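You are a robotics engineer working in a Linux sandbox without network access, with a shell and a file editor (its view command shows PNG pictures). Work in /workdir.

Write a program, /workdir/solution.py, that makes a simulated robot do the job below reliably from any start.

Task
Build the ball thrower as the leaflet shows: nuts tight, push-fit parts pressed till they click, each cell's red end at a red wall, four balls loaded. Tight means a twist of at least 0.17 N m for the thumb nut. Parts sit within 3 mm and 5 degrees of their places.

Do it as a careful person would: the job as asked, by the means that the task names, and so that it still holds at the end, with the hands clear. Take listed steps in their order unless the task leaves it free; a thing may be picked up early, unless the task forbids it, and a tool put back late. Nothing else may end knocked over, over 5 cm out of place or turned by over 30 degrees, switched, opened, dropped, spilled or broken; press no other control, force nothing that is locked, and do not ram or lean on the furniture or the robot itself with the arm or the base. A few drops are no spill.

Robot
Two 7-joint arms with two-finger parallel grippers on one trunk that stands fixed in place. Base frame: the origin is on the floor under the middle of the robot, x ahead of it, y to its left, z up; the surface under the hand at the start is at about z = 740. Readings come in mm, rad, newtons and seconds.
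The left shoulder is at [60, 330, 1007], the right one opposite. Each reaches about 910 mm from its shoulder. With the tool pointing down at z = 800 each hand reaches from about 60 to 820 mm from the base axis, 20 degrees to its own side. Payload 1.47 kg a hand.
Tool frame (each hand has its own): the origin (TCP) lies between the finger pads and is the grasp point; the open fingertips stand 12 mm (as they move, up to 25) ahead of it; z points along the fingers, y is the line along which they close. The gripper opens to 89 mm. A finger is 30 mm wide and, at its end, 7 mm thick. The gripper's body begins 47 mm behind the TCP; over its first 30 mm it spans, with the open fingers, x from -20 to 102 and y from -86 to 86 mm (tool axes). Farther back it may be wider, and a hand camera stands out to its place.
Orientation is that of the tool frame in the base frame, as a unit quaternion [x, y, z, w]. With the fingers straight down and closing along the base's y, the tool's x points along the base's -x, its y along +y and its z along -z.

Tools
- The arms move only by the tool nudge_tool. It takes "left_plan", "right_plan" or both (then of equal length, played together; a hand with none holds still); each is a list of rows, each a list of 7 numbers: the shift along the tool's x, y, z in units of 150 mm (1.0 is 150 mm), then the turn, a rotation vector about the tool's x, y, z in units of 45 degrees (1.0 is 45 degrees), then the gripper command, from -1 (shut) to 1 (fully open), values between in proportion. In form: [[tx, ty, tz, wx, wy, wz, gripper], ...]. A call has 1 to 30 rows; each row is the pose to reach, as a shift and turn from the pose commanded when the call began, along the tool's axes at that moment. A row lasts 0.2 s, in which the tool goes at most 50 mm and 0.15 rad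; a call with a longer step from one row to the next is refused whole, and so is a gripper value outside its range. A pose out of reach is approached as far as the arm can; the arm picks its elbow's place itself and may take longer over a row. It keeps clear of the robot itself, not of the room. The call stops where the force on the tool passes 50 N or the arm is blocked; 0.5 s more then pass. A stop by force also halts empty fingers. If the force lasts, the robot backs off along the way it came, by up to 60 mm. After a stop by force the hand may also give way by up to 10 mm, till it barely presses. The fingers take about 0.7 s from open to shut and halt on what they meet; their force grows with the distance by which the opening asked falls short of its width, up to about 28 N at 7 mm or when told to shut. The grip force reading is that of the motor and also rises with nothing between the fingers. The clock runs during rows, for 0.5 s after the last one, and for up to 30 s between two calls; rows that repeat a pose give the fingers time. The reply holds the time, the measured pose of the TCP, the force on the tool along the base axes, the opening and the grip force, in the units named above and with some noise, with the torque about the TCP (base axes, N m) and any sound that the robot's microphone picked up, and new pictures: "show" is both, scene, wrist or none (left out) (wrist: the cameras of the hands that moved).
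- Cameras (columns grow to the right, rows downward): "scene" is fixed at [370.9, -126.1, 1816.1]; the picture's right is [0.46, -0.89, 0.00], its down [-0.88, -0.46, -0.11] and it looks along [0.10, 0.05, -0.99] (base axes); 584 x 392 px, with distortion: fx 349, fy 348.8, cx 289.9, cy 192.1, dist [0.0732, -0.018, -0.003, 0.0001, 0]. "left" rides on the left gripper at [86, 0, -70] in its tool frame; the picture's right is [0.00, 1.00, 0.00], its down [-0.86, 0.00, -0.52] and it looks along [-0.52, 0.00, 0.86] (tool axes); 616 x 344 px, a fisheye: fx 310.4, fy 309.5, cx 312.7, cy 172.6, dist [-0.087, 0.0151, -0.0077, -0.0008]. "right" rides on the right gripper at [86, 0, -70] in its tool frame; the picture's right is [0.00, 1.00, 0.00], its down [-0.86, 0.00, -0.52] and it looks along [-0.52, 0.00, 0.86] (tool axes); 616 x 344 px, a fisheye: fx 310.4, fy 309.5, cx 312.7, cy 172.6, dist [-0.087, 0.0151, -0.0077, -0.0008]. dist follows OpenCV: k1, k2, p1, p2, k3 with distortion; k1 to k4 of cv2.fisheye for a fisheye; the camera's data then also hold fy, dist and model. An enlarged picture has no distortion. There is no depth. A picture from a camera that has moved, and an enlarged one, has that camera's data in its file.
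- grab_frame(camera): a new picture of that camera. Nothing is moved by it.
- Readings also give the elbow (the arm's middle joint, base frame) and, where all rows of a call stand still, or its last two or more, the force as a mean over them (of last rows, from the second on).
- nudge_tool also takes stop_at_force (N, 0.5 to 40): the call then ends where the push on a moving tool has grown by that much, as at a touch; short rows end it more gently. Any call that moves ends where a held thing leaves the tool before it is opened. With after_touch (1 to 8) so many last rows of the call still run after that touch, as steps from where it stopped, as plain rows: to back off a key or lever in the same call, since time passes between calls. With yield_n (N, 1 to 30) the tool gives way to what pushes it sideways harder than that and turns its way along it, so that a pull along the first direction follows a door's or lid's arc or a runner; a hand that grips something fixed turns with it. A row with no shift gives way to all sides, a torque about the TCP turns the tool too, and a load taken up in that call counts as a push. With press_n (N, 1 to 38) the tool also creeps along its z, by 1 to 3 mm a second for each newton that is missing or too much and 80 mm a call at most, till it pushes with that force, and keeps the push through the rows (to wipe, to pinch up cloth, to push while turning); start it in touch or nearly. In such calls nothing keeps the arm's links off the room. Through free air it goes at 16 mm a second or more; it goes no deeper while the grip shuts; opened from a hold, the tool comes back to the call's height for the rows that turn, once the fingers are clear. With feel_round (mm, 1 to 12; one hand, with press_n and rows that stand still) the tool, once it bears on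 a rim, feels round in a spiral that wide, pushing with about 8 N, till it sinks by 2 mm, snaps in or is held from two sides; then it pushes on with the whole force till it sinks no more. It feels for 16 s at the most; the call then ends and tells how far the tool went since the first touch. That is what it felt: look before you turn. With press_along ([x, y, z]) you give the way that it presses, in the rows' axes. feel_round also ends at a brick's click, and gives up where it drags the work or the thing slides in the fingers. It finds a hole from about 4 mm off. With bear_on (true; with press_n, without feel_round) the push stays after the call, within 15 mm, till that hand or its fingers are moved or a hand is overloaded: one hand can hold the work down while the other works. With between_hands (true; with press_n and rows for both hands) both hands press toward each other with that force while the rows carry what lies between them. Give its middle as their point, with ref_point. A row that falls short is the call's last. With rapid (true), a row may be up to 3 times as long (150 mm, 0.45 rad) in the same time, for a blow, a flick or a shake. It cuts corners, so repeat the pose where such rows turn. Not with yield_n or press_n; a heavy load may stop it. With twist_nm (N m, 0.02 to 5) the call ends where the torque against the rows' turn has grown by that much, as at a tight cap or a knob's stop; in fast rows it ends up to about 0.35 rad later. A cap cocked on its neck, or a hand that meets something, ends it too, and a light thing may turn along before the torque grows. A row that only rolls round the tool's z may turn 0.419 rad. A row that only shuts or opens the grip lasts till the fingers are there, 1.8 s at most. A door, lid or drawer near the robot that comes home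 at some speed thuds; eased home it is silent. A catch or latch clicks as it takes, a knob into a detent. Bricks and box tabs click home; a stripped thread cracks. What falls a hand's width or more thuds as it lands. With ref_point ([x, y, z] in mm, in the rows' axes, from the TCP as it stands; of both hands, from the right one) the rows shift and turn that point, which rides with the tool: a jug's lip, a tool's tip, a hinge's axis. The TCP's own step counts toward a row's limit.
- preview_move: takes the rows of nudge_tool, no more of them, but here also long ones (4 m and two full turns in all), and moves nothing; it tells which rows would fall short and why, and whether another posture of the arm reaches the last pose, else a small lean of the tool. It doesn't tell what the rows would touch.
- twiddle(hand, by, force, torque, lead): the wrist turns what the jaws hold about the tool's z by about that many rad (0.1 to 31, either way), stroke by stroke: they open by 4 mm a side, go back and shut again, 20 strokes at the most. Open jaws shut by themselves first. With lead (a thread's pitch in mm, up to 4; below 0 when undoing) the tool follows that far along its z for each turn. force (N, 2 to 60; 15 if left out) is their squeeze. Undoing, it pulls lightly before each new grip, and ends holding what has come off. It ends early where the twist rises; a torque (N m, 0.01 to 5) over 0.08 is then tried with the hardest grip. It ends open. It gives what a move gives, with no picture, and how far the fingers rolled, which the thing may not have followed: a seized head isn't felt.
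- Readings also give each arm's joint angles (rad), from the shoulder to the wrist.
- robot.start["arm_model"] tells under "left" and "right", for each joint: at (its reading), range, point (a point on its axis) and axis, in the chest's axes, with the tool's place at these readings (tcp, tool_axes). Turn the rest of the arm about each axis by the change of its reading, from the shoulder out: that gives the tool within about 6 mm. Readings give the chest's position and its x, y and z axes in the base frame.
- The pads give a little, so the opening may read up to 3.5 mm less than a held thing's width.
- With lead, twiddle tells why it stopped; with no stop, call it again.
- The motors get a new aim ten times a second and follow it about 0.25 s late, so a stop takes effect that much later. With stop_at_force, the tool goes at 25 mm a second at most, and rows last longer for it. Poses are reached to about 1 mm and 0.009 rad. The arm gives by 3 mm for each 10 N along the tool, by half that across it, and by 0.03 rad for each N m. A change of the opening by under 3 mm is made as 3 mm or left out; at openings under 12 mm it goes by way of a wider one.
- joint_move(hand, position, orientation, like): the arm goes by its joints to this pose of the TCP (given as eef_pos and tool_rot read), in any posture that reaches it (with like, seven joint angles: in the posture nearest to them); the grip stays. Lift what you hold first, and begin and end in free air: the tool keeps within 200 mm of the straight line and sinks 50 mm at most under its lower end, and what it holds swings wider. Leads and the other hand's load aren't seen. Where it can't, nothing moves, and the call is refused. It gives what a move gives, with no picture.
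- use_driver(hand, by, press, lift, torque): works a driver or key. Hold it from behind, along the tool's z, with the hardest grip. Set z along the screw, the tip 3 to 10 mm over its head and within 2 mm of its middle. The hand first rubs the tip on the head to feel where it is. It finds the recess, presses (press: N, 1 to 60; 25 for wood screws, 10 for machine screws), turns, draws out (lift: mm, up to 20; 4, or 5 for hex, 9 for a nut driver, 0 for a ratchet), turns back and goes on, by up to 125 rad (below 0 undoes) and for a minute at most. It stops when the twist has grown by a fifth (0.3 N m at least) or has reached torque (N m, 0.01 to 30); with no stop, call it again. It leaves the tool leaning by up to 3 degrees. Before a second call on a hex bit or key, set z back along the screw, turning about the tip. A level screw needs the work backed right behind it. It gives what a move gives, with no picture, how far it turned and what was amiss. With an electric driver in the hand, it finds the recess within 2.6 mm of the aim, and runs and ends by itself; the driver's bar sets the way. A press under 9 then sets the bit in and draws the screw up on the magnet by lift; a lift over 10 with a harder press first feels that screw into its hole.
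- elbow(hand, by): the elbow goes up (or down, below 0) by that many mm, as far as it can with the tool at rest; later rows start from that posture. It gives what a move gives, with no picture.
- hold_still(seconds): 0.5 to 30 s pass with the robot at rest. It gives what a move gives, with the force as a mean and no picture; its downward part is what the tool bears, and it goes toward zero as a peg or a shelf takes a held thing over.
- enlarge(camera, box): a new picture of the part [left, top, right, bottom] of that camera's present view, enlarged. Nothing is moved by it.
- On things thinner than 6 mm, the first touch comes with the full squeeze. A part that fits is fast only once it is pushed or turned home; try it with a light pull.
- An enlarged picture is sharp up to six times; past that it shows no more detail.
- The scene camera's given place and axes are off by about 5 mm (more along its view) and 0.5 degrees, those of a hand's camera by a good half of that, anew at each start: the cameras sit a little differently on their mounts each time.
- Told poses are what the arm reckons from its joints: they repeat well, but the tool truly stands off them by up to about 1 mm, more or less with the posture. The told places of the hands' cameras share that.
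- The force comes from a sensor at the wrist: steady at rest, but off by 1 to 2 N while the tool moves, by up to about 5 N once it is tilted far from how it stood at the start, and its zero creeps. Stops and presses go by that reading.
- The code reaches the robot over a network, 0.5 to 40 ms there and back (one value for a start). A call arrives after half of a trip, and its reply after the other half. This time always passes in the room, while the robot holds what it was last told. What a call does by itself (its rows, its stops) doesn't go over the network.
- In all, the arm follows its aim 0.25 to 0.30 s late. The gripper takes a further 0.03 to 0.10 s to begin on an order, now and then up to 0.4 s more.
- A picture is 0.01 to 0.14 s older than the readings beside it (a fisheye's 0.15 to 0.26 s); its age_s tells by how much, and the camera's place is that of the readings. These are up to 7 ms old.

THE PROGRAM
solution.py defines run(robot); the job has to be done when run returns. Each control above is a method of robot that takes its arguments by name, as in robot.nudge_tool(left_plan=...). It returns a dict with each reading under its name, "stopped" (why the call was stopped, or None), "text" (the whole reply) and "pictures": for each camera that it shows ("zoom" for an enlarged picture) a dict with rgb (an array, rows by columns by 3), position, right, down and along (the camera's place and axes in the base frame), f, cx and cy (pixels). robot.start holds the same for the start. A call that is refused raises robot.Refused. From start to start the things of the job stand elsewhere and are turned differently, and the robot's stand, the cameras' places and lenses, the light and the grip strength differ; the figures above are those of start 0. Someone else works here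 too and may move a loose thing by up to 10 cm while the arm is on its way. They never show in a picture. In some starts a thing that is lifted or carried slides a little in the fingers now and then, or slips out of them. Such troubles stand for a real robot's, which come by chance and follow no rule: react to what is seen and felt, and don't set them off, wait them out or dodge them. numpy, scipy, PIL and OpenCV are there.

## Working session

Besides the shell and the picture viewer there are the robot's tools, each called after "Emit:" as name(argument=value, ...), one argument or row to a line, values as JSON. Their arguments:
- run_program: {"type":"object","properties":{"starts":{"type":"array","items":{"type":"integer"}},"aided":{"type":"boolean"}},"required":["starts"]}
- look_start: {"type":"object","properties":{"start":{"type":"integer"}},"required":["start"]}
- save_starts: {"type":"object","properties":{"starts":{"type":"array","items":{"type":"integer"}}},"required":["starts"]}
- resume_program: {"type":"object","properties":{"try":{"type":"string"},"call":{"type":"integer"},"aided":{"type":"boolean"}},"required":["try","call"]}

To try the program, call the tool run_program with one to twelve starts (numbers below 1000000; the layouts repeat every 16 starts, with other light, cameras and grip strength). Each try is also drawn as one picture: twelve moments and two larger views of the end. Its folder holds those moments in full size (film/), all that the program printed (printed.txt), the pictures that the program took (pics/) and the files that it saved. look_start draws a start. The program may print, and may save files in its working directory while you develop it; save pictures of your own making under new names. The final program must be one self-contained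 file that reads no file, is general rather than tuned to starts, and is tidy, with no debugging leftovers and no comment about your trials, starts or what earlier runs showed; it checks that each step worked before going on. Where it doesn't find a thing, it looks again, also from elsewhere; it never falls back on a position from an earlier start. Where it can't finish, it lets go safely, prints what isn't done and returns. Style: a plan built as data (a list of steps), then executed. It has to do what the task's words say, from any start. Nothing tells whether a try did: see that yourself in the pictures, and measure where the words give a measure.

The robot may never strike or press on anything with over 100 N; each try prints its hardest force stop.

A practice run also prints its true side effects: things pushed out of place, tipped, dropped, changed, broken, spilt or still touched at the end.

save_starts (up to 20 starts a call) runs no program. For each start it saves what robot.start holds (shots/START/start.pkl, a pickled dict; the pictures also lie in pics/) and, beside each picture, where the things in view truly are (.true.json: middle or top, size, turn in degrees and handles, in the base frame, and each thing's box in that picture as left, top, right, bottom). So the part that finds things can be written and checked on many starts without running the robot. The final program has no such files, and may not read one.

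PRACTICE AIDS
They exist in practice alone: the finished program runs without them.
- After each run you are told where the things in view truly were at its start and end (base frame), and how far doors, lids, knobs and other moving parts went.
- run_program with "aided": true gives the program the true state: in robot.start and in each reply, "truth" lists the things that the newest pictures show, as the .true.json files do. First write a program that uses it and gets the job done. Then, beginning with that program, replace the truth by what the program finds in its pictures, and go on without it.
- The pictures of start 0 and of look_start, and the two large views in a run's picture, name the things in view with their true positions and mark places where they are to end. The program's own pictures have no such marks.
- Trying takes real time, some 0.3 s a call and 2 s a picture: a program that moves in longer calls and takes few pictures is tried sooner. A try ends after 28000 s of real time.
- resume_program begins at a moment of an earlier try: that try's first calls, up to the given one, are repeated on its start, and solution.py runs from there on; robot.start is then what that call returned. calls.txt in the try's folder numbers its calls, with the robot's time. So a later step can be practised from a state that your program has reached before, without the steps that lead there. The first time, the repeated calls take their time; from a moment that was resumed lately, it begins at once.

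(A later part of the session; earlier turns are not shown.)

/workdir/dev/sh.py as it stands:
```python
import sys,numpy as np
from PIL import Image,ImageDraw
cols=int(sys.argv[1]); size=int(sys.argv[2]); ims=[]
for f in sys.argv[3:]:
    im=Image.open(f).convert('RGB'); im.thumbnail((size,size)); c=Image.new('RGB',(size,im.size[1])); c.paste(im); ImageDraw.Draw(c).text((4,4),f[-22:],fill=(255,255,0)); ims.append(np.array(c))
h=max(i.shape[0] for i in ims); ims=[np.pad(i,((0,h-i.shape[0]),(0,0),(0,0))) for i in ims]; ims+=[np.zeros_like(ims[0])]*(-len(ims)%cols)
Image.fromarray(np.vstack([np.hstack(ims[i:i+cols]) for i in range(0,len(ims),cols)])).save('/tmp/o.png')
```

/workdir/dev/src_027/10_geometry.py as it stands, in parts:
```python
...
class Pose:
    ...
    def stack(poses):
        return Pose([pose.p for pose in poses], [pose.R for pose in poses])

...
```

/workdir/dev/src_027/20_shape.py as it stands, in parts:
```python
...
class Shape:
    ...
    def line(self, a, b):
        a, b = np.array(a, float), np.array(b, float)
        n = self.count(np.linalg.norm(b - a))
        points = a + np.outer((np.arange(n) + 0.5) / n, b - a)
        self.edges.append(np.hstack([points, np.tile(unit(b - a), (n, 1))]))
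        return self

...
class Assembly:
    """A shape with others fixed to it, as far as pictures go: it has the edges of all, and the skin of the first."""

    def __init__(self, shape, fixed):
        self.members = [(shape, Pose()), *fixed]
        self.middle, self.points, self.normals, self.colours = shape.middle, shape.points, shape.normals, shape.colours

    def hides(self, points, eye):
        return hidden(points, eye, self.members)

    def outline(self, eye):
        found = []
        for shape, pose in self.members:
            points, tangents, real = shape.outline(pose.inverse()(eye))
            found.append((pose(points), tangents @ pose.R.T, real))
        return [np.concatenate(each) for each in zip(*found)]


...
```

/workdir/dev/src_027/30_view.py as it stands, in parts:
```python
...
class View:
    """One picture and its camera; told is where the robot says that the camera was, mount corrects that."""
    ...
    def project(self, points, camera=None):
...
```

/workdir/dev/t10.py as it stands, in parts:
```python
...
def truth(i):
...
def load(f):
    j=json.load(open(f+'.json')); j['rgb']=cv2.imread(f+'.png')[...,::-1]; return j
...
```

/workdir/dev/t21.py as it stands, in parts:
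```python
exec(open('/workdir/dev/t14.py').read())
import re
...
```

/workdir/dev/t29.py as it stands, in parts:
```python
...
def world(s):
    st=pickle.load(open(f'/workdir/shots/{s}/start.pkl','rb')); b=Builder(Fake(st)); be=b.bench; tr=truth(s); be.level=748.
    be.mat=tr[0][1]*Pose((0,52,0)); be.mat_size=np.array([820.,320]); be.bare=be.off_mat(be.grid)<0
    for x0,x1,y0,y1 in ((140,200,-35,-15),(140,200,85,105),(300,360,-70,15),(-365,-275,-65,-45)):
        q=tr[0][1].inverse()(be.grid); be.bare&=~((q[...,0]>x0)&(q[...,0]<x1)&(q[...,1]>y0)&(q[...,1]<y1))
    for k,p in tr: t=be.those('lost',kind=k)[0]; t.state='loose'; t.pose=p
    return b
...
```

```bash
cd /workdir; grep -n -B8 -A8 "forearm on" runs/027_start3/log.txt | cut -c1-260 | head -24; grep -n "^49[0-9]" runs/027_start3/calls.txt | cut -c1-200; grep -n -B4 -A3 "found no way" runs/027_start3/log.txt | cut -c1-260; grep -h "hardest press" runs/02[67]*/log.txt | cut -c1-300 | awk '!c[$NF]++' | head
```

```text
461-     #487 [852.0] joint_move {'hand': 'right'} p [ 249.7 -399.7 1006.9] F [ 1.1  1.2 -0.1] M [-0.16  0.15  0.  ] w 88.8 | hardest press of base, trunk or arm so far: 53 N / stops so far: 2
462-     #488 [858.1]  {} p [ 557.7 -182.   805.7] F [ 0.1  0.  -0.5] M [ 0.   -0.03  0.  ] w 32.8 | hardest press of base, trunk or arm so far: 53 N / stops so far: 2
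463-  #489 [858.1] looked round left eye [188.35 -71.59  78.48] missing ['cell'] cpu 0.1 level 748.4
464-  #490 located knob [175.05  60.14  16.98] flat True sup 0.46
465-     #491 [860.4]  {'stop_at_force': 6} p [ 559.3 -182.5  778.6] F [ 0.1 -0.4 -0.2] M [ 0.05 -0.02  0.04] w 32.8 | hardest press of base, trunk or arm so far: 53 N / stops so far: 2
466-     #492 [861.3]  {} p [ 559.3 -182.6  779. ] F [ 0.1 -0.4  0.5] M [ 0.02 -0.04  0.02] w 18.9 | hardest press of base, trunk or arm so far: 53 N / stops so far: 2
467-  [861.3] picked w 18.9 in hand vs plan [ 3.    1.01 -0.25  0.08 -0.01 -0.12] sup 0.38
468-     #494 [868.0]  {} p [557.5 103.4 866.8] F [ 0.2 -0.3 -0.8] M [-0.02 -0.01  0.  ] w 18.9 | hardest press of base, trunk or arm so far: 53 N / stops so far: 2
469:     #495 [871.3]  {} p [555.7 180.2 821.5] F [ 0.6 -0.3 -0.3] M [ 0.02  0.06 -0.05] w 18.9 | the left forearm leant on something, up to 65 N / hardest press of base, trunk or arm so far: 65 N / stops so far: 3 / stopped in row 9 (left hand): the arm was b
470:PRINT knob: the left hand did not arrive (stopped in row 9 (left hand): the arm was blocked (forearm on something outside); the commanded pose is now the measured one)
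471-     #496 [877.9]  {} p [ 561.6 -146.7  842.5] F [ 1.1  0.  -0.2] M [-0.01  0.1  -0.1 ] w 18.9 | hardest press of base, trunk or arm so far: 65 N / stops so far: 3
472-     #497 [882.7]  {} p [ 562.  -182.9  796.4] F [ 0.1 -0.6 -0.6] M [ 0.08 -0.04  0.05] w 18.9 | hardest press of base, trunk or arm so far: 65 N / stops so far: 3
473-  #498 load moved [-1.5  -0.24  1.25  0.14 -2.34 -0.08] sup [0.3, 0.44] w 18.9
474-     #499 [885.0]  {'stop_at_force': 3} p [ 560.6 -183.4  780.5] F [ 0.  -0.3 -0.1] M [ 0.04 -0.04  0.02] w 18.9 | hardest press of base, trunk or arm so far: 65 N / stops so far: 3 / stopped in row 8 (left hand): touch
475-     #500 [885.9]  {} p [ 560.6 -183.3  780.4] F [ 0.  -0.3 -0.3] M [ 0.04 -0.04  0.03] w 27.5 | hardest press of base, trunk or arm so far: 65 N / stops so far: 3
476-     #501 [887.5]  {} p [ 560.6 -182.9  815.1] F [ 0.1 -0.5 -0.8] M [ 0.07 -0.06  0.04] w 27.5 | hardest press of base, trunk or arm so far: 65 N / stops so far: 3
477-     #502 [893.3]  {} p [ 359.9  300.  1007.9] F [-0.7 -0.6 -0.4] M [ 0.09 -0.13  0.  ] w 27.5 | hardest press of base, trunk or arm so far: 65 N / stops so far: 3
478-     #503 [894.2] joint_move {'hand': 'left'} p [ 360.1  299.7 1006.9] F [-0.3 -0.3 -0.3] M [ 0.04 -0.07  0.01] w 27.5 | hardest press of base, trunk or arm so far: 65 N / stops so far: 3
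490:490 858.2 s enlarge
491:491 860.4 s nudge_tool
492:492 861.3 s nudge_tool
493:493 861.3 s enlarge
494:494 868.0 s nudge_tool
495:495 871.3 s nudge_tool
496:496 877.9 s nudge_tool
497:497 882.7 s nudge_tool
498:498 882.7 s enlarge
499:499 885.0 s nudge_tool
162-     #164 [272.8]  {'stop_at_force': 3} p [547.8 211.2 782.2] F [0.  0.2 0. ] M [ 0.01 -0.03 -0.01] w 14.1 | stopped in row 9 (left hand): touch
163-  plan left cost 3.6 lean 1,0 w 15 from [-225.85    0.38    0.15] up [ 0.01 -0.    1.  ] cpu 0.1
164-     #168 [286.7]  {} p [394.7 282.3 986.9] F [-0.5  0.  -0.5] M [ 0.03 -0.1   0.  ] w 23.2 | left hand out of reach, approached as far as the arm can: row 18 (row 18: joint 6, 7 at its end (1 is at the shoulder); short by 5.0 mm and 0.122 rad)
165-     #169 [287.5]  {} p [393.2 281.8 986.9] F [-0.3 -0.2 -0.5] M [ 0.05 -0.07  0.  ] w 23.2 | left hand out of reach, approached as far as the arm can: row 1 (row 1: joint 6, 7 at its end (1 is at the shoulder); short by 5.0 mm and 0.122 rad)
166:PRINT right spacer: the left arm refused: it found no way there; nothing moved
167-  plan left cost 3.9 lean 1,0 w 15 from [-225.85    0.38    0.15] up [ 0.01 -0.01  1.  ] cpu 0.2
168-     #170 [288.9]  {} p [392.8 280.9 987.8] F [-0.3 -0.1 -0.3] M [ 0.02 -0.07 -0.01] w 23.2 | left hand out of reach, approached as far as the arm can: row 3 (row 3: joint 6, 7 at its end (1 is at the shoulder); short by 4.0 mm and 0.087 rad)
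169-     #171 [293.4] joint_move {'hand': 'left'} p [ 359.9  300.5 1007.6] F [-0.1  0.  -0.8] M [ 0.01 -0.03  0.  ] w 23.2 | 
     #436 [770.5]  {} p [401.8 494.5 936.5] F [ 0.2  0.2 -0.3] M [-0.03 -0.01 -0.01] w 88.3 | the left wrist leant on something, up to 53 N / hardest press of base, trunk or arm so far: 53 N / stops so far: 1 / stopped in row 13 (left hand): the arm was blocked (hand on something outside); the comma
     #437 [772.3]  {} p [509.5 509.3 936.6] F [-0.4  0.1 -0.5] M [-0.03 -0.09  0.01] w 88.3 | the left wrist leant on something, up to 32 N / hardest press of base, trunk or arm so far: 53 N / stops so far: 2 / stopped in row 7 (left hand): the arm was blocked; the commanded pose is now the measured
     #438 [775.3]  {} p [ 358.7  300.6 1006.9] F [-0.6  0.2 -0.4] M [-0.02 -0.13  0.01] w 88.3 | hardest press of base, trunk or arm so far: 53 N / stops so far: 2
     #465 [817.1]  {'stop_at_force': 4.0} p [568.5 -82.8 802.5] F [ 0.9  0.7 -0.2] M [-0.16  0.09  0.01] w 30.1 | hardest press of base, trunk or arm so far: 53 N / stops so far: 2 / stopped in row 5 (right hand): touch
     #495 [871.3]  {} p [555.7 180.2 821.5] F [ 0.6 -0.3 -0.3] M [ 0.02  0.06 -0.05] w 18.9 | the left forearm leant on something, up to 65 N / hardest press of base, trunk or arm so far: 65 N / stops so far: 3 / stopped in row 9 (left hand): the arm was blocked (forearm on something outside); the c
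     #496 [877.9]  {} p [ 561.6 -146.7  842.5] F [ 1.1  0.  -0.2] M [-0.01  0.1  -0.1 ] w 18.9 | hardest press of base, trunk or arm so far: 65 N / stops so far: 3
     #717 [1337.0]  {'press_n': 1, 'yield_n': 1.5} p [543.1  -3.7 889.8] F [0.6 0.6 0.5] M [-0.12  0.07 -0.01] w 43.2 | hardest press of base, trunk or arm so far: 65 N / stops so far: 3 / stopped in row 4 (right hand): the held thing left the tool; the commanded pose is now the measured one
     #776 [1439.7]  {} p [395.7 509.7 936.9] F [-0.4  0.  -0.4] M [ 0.01 -0.07  0.  ] w 88.8 | the left wrist leant on something, up to 35 N / hardest press of base, trunk or arm so far: 65 N / stops so far: 4 / stopped in row 13 (left hand): the arm was blocked (hand on something outside); the comm
     #777 [1440.8]  {} p [429.1 512.  936.7] F [ 0.2 -0.5  0.3] M [ 0.1  -0.01  0.  ] w 88.8 | the left wrist leant on something, up to 35 N / hardest press of base, trunk or arm so far: 65 N / stops so far: 5 / stopped in row 3 (left hand): the arm was blocked; the commanded pose is now the measure
     #778 [1443.4]  {} p [ 359.6  299.9 1007.8] F [-0.6 -0.1  0.1] M [ 0.03 -0.1  -0.02] w 88.8 | hardest press of base, trunk or arm so far: 65 N / stops so far: 5
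```

```bash
cd /workdir; python3 dev/sh.py 3 500 shots/3/pics/000_scene.png shots/4/pics/000_scene.png shots/13/pics/000_scene.png shots/6/pics/000_scene.png shots/1/pics/000_scene.png shots/11/pics/000_scene.png
```

```text
(no output)
```

View /tmp/o.png

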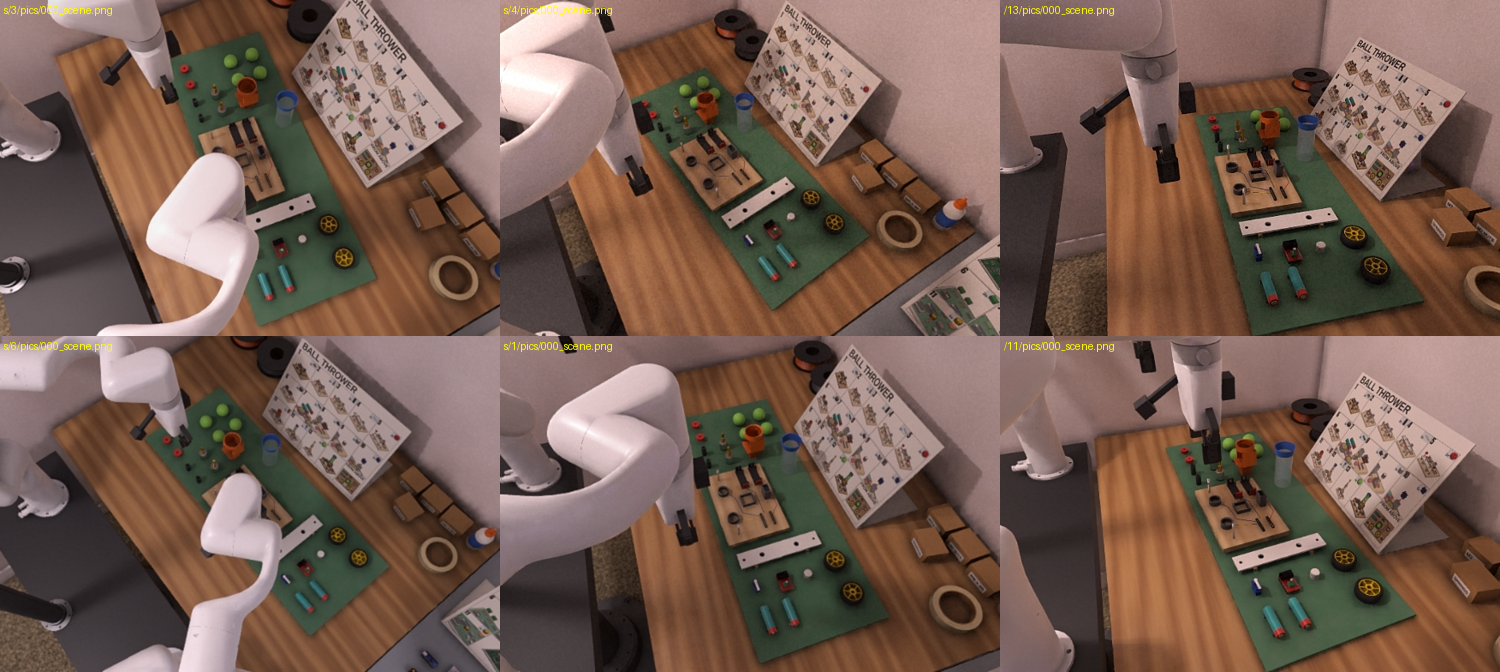

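```bash
cd /workdir; cat > dev/t33.py <<'E'
exec(open('/workdir/dev/t14.py').read())
ims=[]
for s in (3,4,13,6,1,11,0,2,5,7,8,9,10,12,14,15):
    v=View(pickle.load(open(f'/workdir/shots/{s}/start.pkl','rb'))['pictures']['scene']); O=truth(s)[0][1]
    g=np.stack(np.meshgrid(np.arange(-800,800,4.),np.arange(600,-500,-4.),[-8]),-1)[:,:,0]
    px=v.project(O(g)).astype(np.float32); im=cv2.remap(v.rgb,px,None,cv2.INTER_LINEAR)[...,::-1].copy()
    for x in (-700,-600,-500,500,600,700): cv2.line(im,((x+800)//4,0),((x+800)//4,300),(255,255,0) if abs(x)==600 else (128,128,0),1)
    for y in (-400,-300,300,400): cv2.line(im,(0,(600-y)//4),(400,(600-y)//4),(128,128,0),1)
    cv2.putText(im,f'{s} {O.p[0]:.0f},{O.p[1]:.0f} {O.heading:.0f}',(100,15),0,.5,(0,255,255)); ims.append(im)
cv2.imwrite('/tmp/o.png',np.vstack([np.hstack(ims[i:i+4]) for i in range(0,16,4)]))
E
python3 dev/t33.py
```

```text
(no output)
```

View /tmp/o.png

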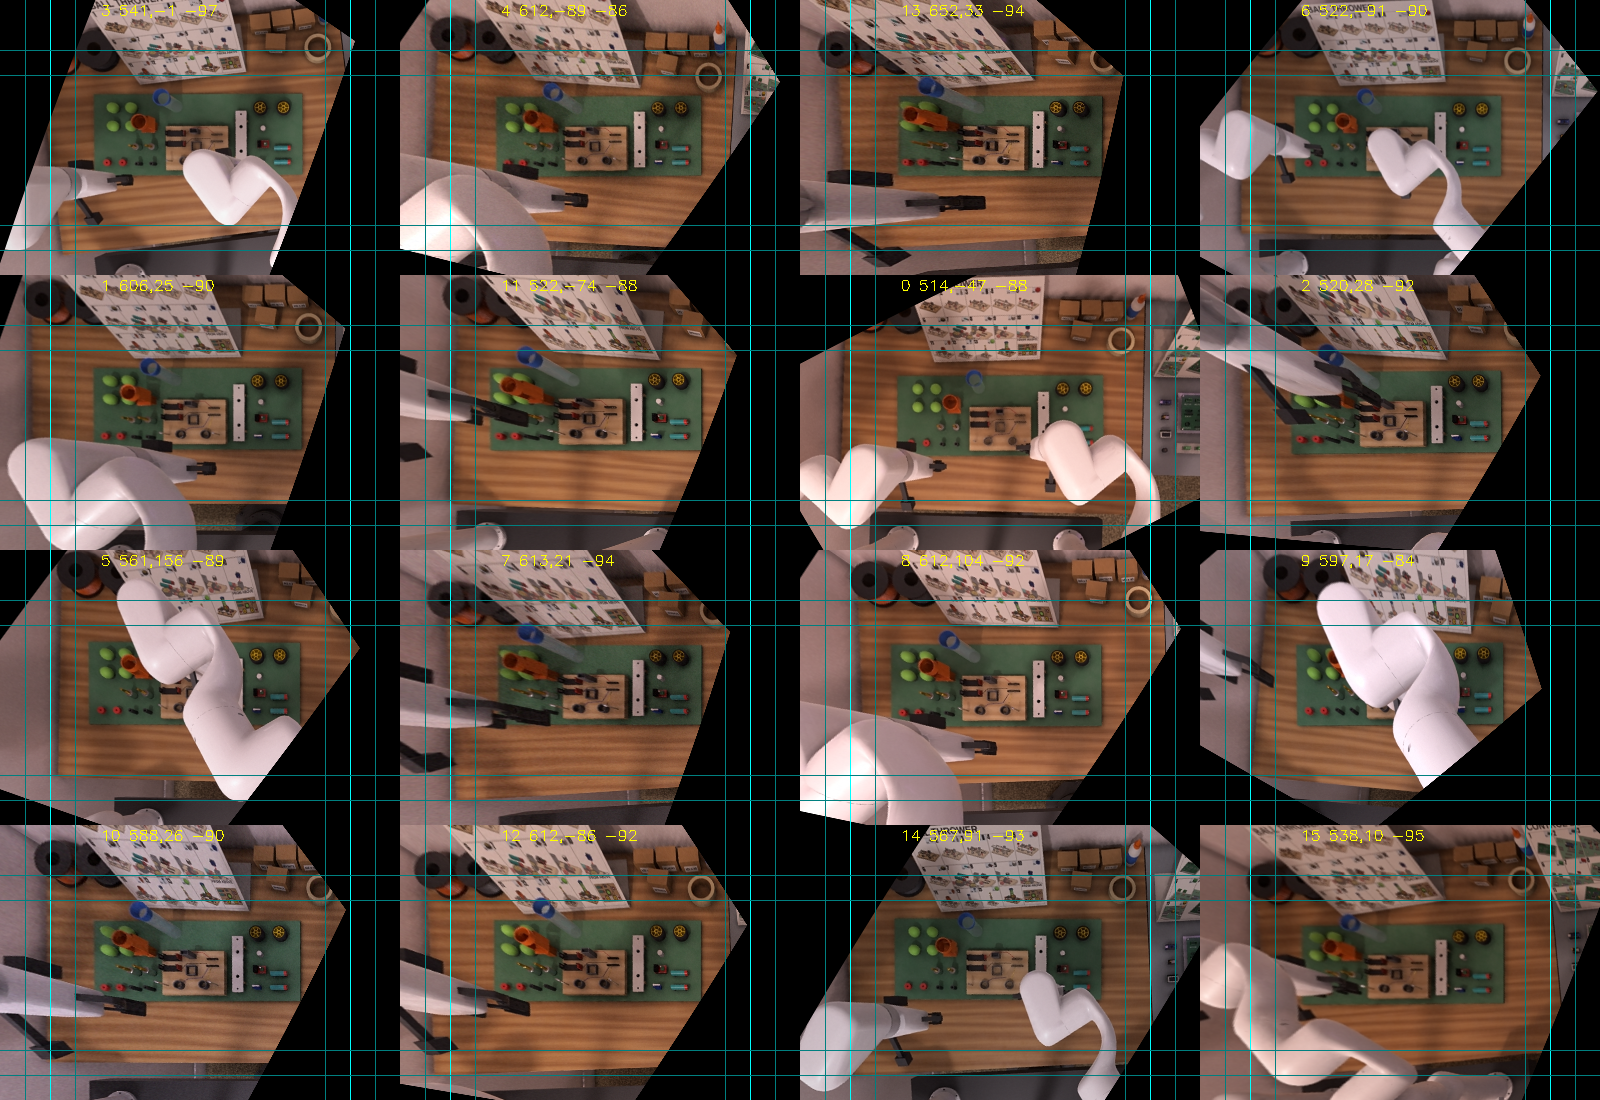

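```bash
cd /workdir; ls; wc -l src/*.py; cat build.sh; cat src/00_head.py src/10_geometry.py src/20_shape.py
```

```text
build.sh
dev
pics
runs
shots
solution.py
src
start0
    10 src/00_head.py
    72 src/10_geometry.py
   208 src/20_shape.py
   136 src/25_parts.py
   140 src/27_kinds.py
   107 src/30_view.py
    77 src/32_fit.py
   177 src/34_find.py
   222 src/40_arm.py
   296 src/50_bench.py
   238 src/55_moves.py
   476 src/60_work.py
  2159 total
#!/bin/bash
cd /workdir; cat src/[0-9]*.py "$@" | python3 -c "import sys; print(sys.stdin.read().rstrip())" > solution.py; python3 -c "import ast;ast.parse(open('solution.py').read())"; wc -l solution.py
"""Builds the ball thrower as its leaflet shows."""
import functools
import itertools
from dataclasses import dataclass, field

import cv2
import numpy as np
from scipy.spatial.transform import Rotation


# ---------------------------------------------------------------- geometry

X, Y, Z = np.eye(3)


def unit(v):
    return v / (np.linalg.norm(v, axis=-1, keepdims=True) + 1e-12)


def dot(a, b):
    return (a * b).sum(-1)


def turn(axis, degrees):
    return Rotation.from_rotvec(np.asarray(axis, float) * np.radians(degrees)).as_matrix()


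def angle_between(a, b):
    return np.degrees(np.arccos(np.clip(dot(unit(a), unit(b)), -1, 1)))


def wrap(degrees, period=360.0):
    return (degrees + period / 2) % period - period / 2


class Pose:
    """A frame, or an array of frames: its origin p (mm) and its axes, the columns of R."""

    def __init__(self, p=(0, 0, 0), R=np.eye(3)):
        self.p, self.R = np.array(p, float), np.array(R, float)

    @staticmethod
    def stack(poses):
        return Pose([pose.p for pose in poses], [pose.R for pose in poses])

    def __getitem__(self, index):
        return Pose(self.p[index], self.R[index])

    def __mul__(self, other):
        return Pose((self.R @ other.p[..., None])[..., 0] + self.p, self.R @ other.R)

    def __call__(self, points):
        return np.asarray(points, float) @ self.R.T + self.p

    def inverse(self):
        return Pose(-self.R.T @ self.p, self.R.T)

    def shifted(self, by):
        return Pose(self.p + by, self.R)

    def raised(self, by):
        return self.shifted(by * Z)

    def changed(self, six, about):
        """Shifted by six[:3] and turned by six[3:] (rad) about a point, in the outer axes."""
        R = cv2.Rodrigues(np.asarray(six[3:], float))[0]
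        return Pose(R @ (self.p - about) + about + six[:3], R @ self.R)

    def blend(self, other, share):
        spin = Rotation.from_matrix(self.R.T @ other.R).as_rotvec()
        return Pose(self.p + share * (other.p - self.p), self.R @ Rotation.from_rotvec(share * spin).as_matrix())

    def gap(self, other):
        """The distance (mm) and the angle (degrees) to another frame."""
        cosine = (np.trace(self.R.T @ other.R) - 1) / 2
        return float(np.linalg.norm(self.p - other.p)), float(np.degrees(np.arccos(np.clip(cosine, -1, 1))))

    @property
    def heading(self):
        return float(np.degrees(np.arctan2(self.R[1, 0], self.R[0, 0])))


# ---------------------------------------------------------------- shapes

class Shape:
    """A part as boxes and turned bodies: its edges, its coloured skin and the room that it fills."""

    def __init__(self, step=2.0):
        self.step = step
        self.edges, self.skin, self.cones, self.boxes, self.tubes, self.balls = [], [], [], [], [], []

    def count(self, length, least=1):
        return max(least, int(length / self.step + 0.4137))

    def line(self, a, b):
        a, b = np.array(a, float), np.array(b, float)
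        n = self.count(np.linalg.norm(b - a))
        points = a + np.outer((np.arange(n) + 0.5) / n, b - a)
        self.edges.append(np.hstack([points, np.tile(unit(b - a), (n, 1))]))
        return self

    def rectangle(self, x0, x1, y0, y1, z):
        corners = [(x0, y0, z), (x1, y0, z), (x1, y1, z), (x0, y1, z)]
        for a, b in zip(corners, corners[1:] + corners[:1]):
            self.line(a, b)
        return self

    def spokes(self, radius):
        n = self.count(2 * np.pi * radius, 12)
        a = (np.arange(n) + 0.5) * 2 * np.pi / n
        return np.stack([np.cos(a), np.sin(a), 0 * a], 1)

    def circle(self, radius, z, at=(0, 0)):
        out = self.spokes(radius)
        self.edges.append(np.hstack([out * radius + [*at, z], np.cross(Z, out)]))
        return self

    def cover(self, points, normals, colour):
        self.skin.append((points, np.broadcast_to(normals, points.shape), colour))

    def box(self, x0, x1, y0, y1, z0, z1, colour, edges="tsb"):
        """edges: which of the top, side and bottom edges can be seen."""
        low, high = np.array([x0, y0, z0], float), np.array([x1, y1, z1], float)
        if "t" in edges:
            self.rectangle(x0, x1, y0, y1, z1)
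        if "b" in edges:
            self.rectangle(x0, x1, y0, y1, z0)
        if "s" in edges:
            for x, y in itertools.product((x0, x1), (y0, y1)):
                self.line((x, y, z0), (x, y, z1))
        ticks = []
        for a, b in zip(low, high):
            n = self.count(b - a)
            ticks.append(a + (b - a) * (np.arange(n) + 0.5) / n)
        for axis, (sign, level) in itertools.product(range(3), ((-1, low), (1, high))):
            face = [[level[i]] if i == axis else ticks[i] for i in range(3)]
            self.cover(np.stack(np.meshgrid(*face), -1).reshape(-1, 3), sign * np.eye(3)[axis], colour)
        self.boxes.append((low, high))
        return self

    def pocket(self, x0, x1, y0, y1, z0, z1, wall, colour):
        """Four walls round a hollow."""
        self.box(x0, x0 + wall, y0, y1, z0, z1, colour, "").box(x1 - wall, x1, y0, y1, z0, z1, colour, "")
        self.box(x0, x1, y0, y0 + wall, z0, z1, colour, "").box(x0, x1, y1 - wall, y1, z0, z1, colour, "")
        for x, y in itertools.product((x0, x1), (y0, y1)):
            self.line((x, y, z0), (x, y, z1))
        return self.rectangle(x0, x1, y0, y1, z0).rectangle(x0, x1, y0, y1, z1)

    def lathe(self, outline, colour, at=(0, 0), bore=0.0, rims=None, clear=False):
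        """A turned body. outline: (radius, z) from the bottom up; rims: which of its corners show as edges."""
        outline, centre = np.array(outline, float), np.array([*at, 0.0])
        for i in range(len(outline)) if rims is None else rims:
            self.circle(*outline[i], at)
        path = np.vstack([(bore, outline[0, 1]), outline, (bore, outline[-1, 1])])
        for a, b in zip(path, path[1:]):
            n = self.count(np.linalg.norm(b - a))
            nr, nz = unit(np.array([b[1] - a[1], a[0] - b[0]]))
            for radius, z in a + np.outer((np.arange(n) + 0.5) / n, b - a):
                out = self.spokes(radius)
                self.cover(centre + out * radius + z * Z, out * nr + nz * Z, colour)
                if b[1] - a[1] > 1.6:
                    self.cones.append((*at, z, radius, (b[0] - a[0]) / (b[1] - a[1])))
        for a, b in zip(outline, outline[1:]):
            cuts = np.linspace(a, b, int(abs(b[0] - a[0]) / 1.5) + 2)
            for (r0, z0), (r1, z1) in zip(cuts, cuts[1:]):
                self.tubes.append((*at, z0, z1, min(r0, r1), bore, clear))
        return self

    def sphere(self, radius, colour):
        a = np.linspace(0.1, np.pi - 0.1, 13)
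        self.lathe(np.stack([radius * np.sin(a), -radius * np.cos(a)], 1), colour, rims=())
        self.cones = []
        self.balls.append(radius)
        return self

    def done(self):
        self.edges = np.vstack(self.edges) if self.edges else np.zeros((0, 6))
        self.cones = np.array(self.cones).reshape(-1, 5)
        self.points = np.vstack([s[0] for s in self.skin])
        self.normals = np.vstack([s[1] for s in self.skin])
        self.colours = np.concatenate([np.full(len(s[0]), s[2]) for s in self.skin])
        self.boxes, self.tubes = np.array(self.boxes).reshape(-1, 2, 3), np.array(self.tubes).reshape(-1, 7)
        self.low, self.high = self.points.min(0), self.points.max(0)
        self.middle, self.radius = (self.low + self.high) / 2, np.linalg.norm(self.high - self.low) / 2
        return self

    def corners(self, margin=0.0):
        return np.array(list(itertools.product(*zip(self.low - margin, self.high + margin))))

    def distance(self, points):
        """How far each of the points (in the shape's frame) is from the solid; below 0 inside it."""
        q = points[:, None]
        x, y, z0, z1, radius, bore, _ = self.tubes.T
        r = np.hypot(q[..., 0] - x, q[..., 1] - y)
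        off_tubes = np.stack([np.maximum(r - radius, np.where(bore > 0, bore - r, -radius)),
                              np.maximum(z0 - q[..., 2], q[..., 2] - z1)], -1)
        off_boxes = np.maximum(self.boxes[:, 0] - q, q - self.boxes[:, 1])
        return np.hstack([np.linalg.norm(np.maximum(off, 0), axis=-1) + np.minimum(off.max(-1), 0)
                          for off in (off_tubes, off_boxes)]).min(1)

    def hides(self, points, eye, play=0.15):
        """Which of the points (in the shape's frame) it hides from the eye."""
        q, way = points[:, None], (eye - points)[:, None] + 1e-9
        a, b = (self.boxes[:, 0] + play - q) / way, (self.boxes[:, 1] - play - q) / way
        gone = (np.maximum(np.minimum(a, b).max(-1), 0) < np.minimum(np.maximum(a, b).min(-1), 1)).any(1)
        x, y, z0, z1, radius, bore, clear = self.tubes.T
        a, b = (z0 + play / 3 - q[..., 2]) / way[..., 2], (z1 - play / 3 - q[..., 2]) / way[..., 2]
        first, last = np.maximum(np.minimum(a, b), 0), np.minimum(np.maximum(a, b), 1)
        dx, dy, wx, wy = q[..., 0] - x, q[..., 1] - y, way[..., 0], way[..., 1]
        closest = np.clip(-(dx * wx + dy * wy) / (wx * wx + wy * wy), first, last)
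        least, r0, r1 = (np.hypot(dx + t * wx, dy + t * wy) for t in (closest, first, last))
        return gone | ((first < last) & (least < radius - play) & (np.maximum(r0, r1) > bore + play) & (clear == 0)).any(1)

    def outline(self, eye):
        """Points and tangents of the edges and of the round bodies' contours, and which of them exist."""
        found, real = [self.edges], [np.ones(len(self.edges), bool)]
        x, y, z, radius, slope = self.cones.T
        cosine = (radius + slope * (eye[2] - z)) / (np.hypot(eye[0] - x, eye[1] - y) + 1e-6)
        for side in (-1, 1):
            a = np.arctan2(eye[1] - y, eye[0] - x) + side * np.arccos(np.clip(cosine, -1, 1))
            out = np.stack([np.cos(a), np.sin(a), 0 * a], 1)
            found.append(np.hstack([self.cones[:, :3] + out * radius[:, None], unit(out * slope[:, None] + Z)]))
            real.append(abs(cosine) < 0.98)
        for radius in self.balls:
            far, way = np.linalg.norm(eye), unit(eye)
            across = unit(np.cross(way, [0.6, 0.8, 0.0]))
            out = self.spokes(radius) @ np.array([across, np.cross(way, across), way])
            ring = way * radius ** 2 / far + out * radius * np.sqrt(1 - (radius / far) ** 2)
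            found.append(np.hstack([ring, np.cross(way, out)]))
            real.append(np.ones(len(out), bool))
        found = np.vstack(found)
        return found[:, :3], found[:, 3:], np.concatenate(real)


class Assembly:
    """A shape with others fixed to it, as far as pictures go: it has the edges of all, and the skin of the first."""

    def __init__(self, shape, fixed):
        self.members = [(shape, Pose()), *fixed]
        self.middle, self.points, self.normals, self.colours = shape.middle, shape.points, shape.normals, shape.colours

    def hides(self, points, eye):
        return hidden(points, eye, self.members)

    def outline(self, eye):
        found = []
        for shape, pose in self.members:
            points, tangents, real = shape.outline(pose.inverse()(eye))
            found.append((pose(points), tangents @ pose.R.T, real))
        return [np.concatenate(each) for each in zip(*found)]


class Squashed:
    """A soft shape as it looks when it is squashed to a share of its width along one direction."""

    def __init__(self, shape, along, share):
        self.shape, self.middle = shape, shape.middle
        self.scale = np.eye(3) + (share - 1) * np.outer(along, along)

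    def restored(self, points):
        return (points - self.middle) @ np.linalg.inv(self.scale) + self.middle

    def hides(self, points, eye):
        return self.shape.hides(self.restored(points), self.restored(eye))

    def outline(self, eye):
        points, tangents, real = self.shape.outline(self.restored(eye))
        return (points - self.middle) @ self.scale + self.middle, unit(tangents @ self.scale), real


def hidden(points, eye, solids):
    """Which points the solids, pairs of a shape and its pose, hide from the eye."""
    gone = np.zeros(len(points), bool)
    for shape, pose in solids:
        back = pose.inverse()
        gone[~gone] = shape.hides(back(points[~gone]), back(eye))
    return gone


def clearance(points, solids, enough=8.0):
    """The least distance from the points to the solids."""
    least = enough
    for shape, pose in solids:
        local = pose.inverse()(points)
        near = local[((local > shape.low - least) & (local < shape.high + least)).all(1)]
        if len(near):
            least = min(least, shape.distance(near).min())
    return least
```

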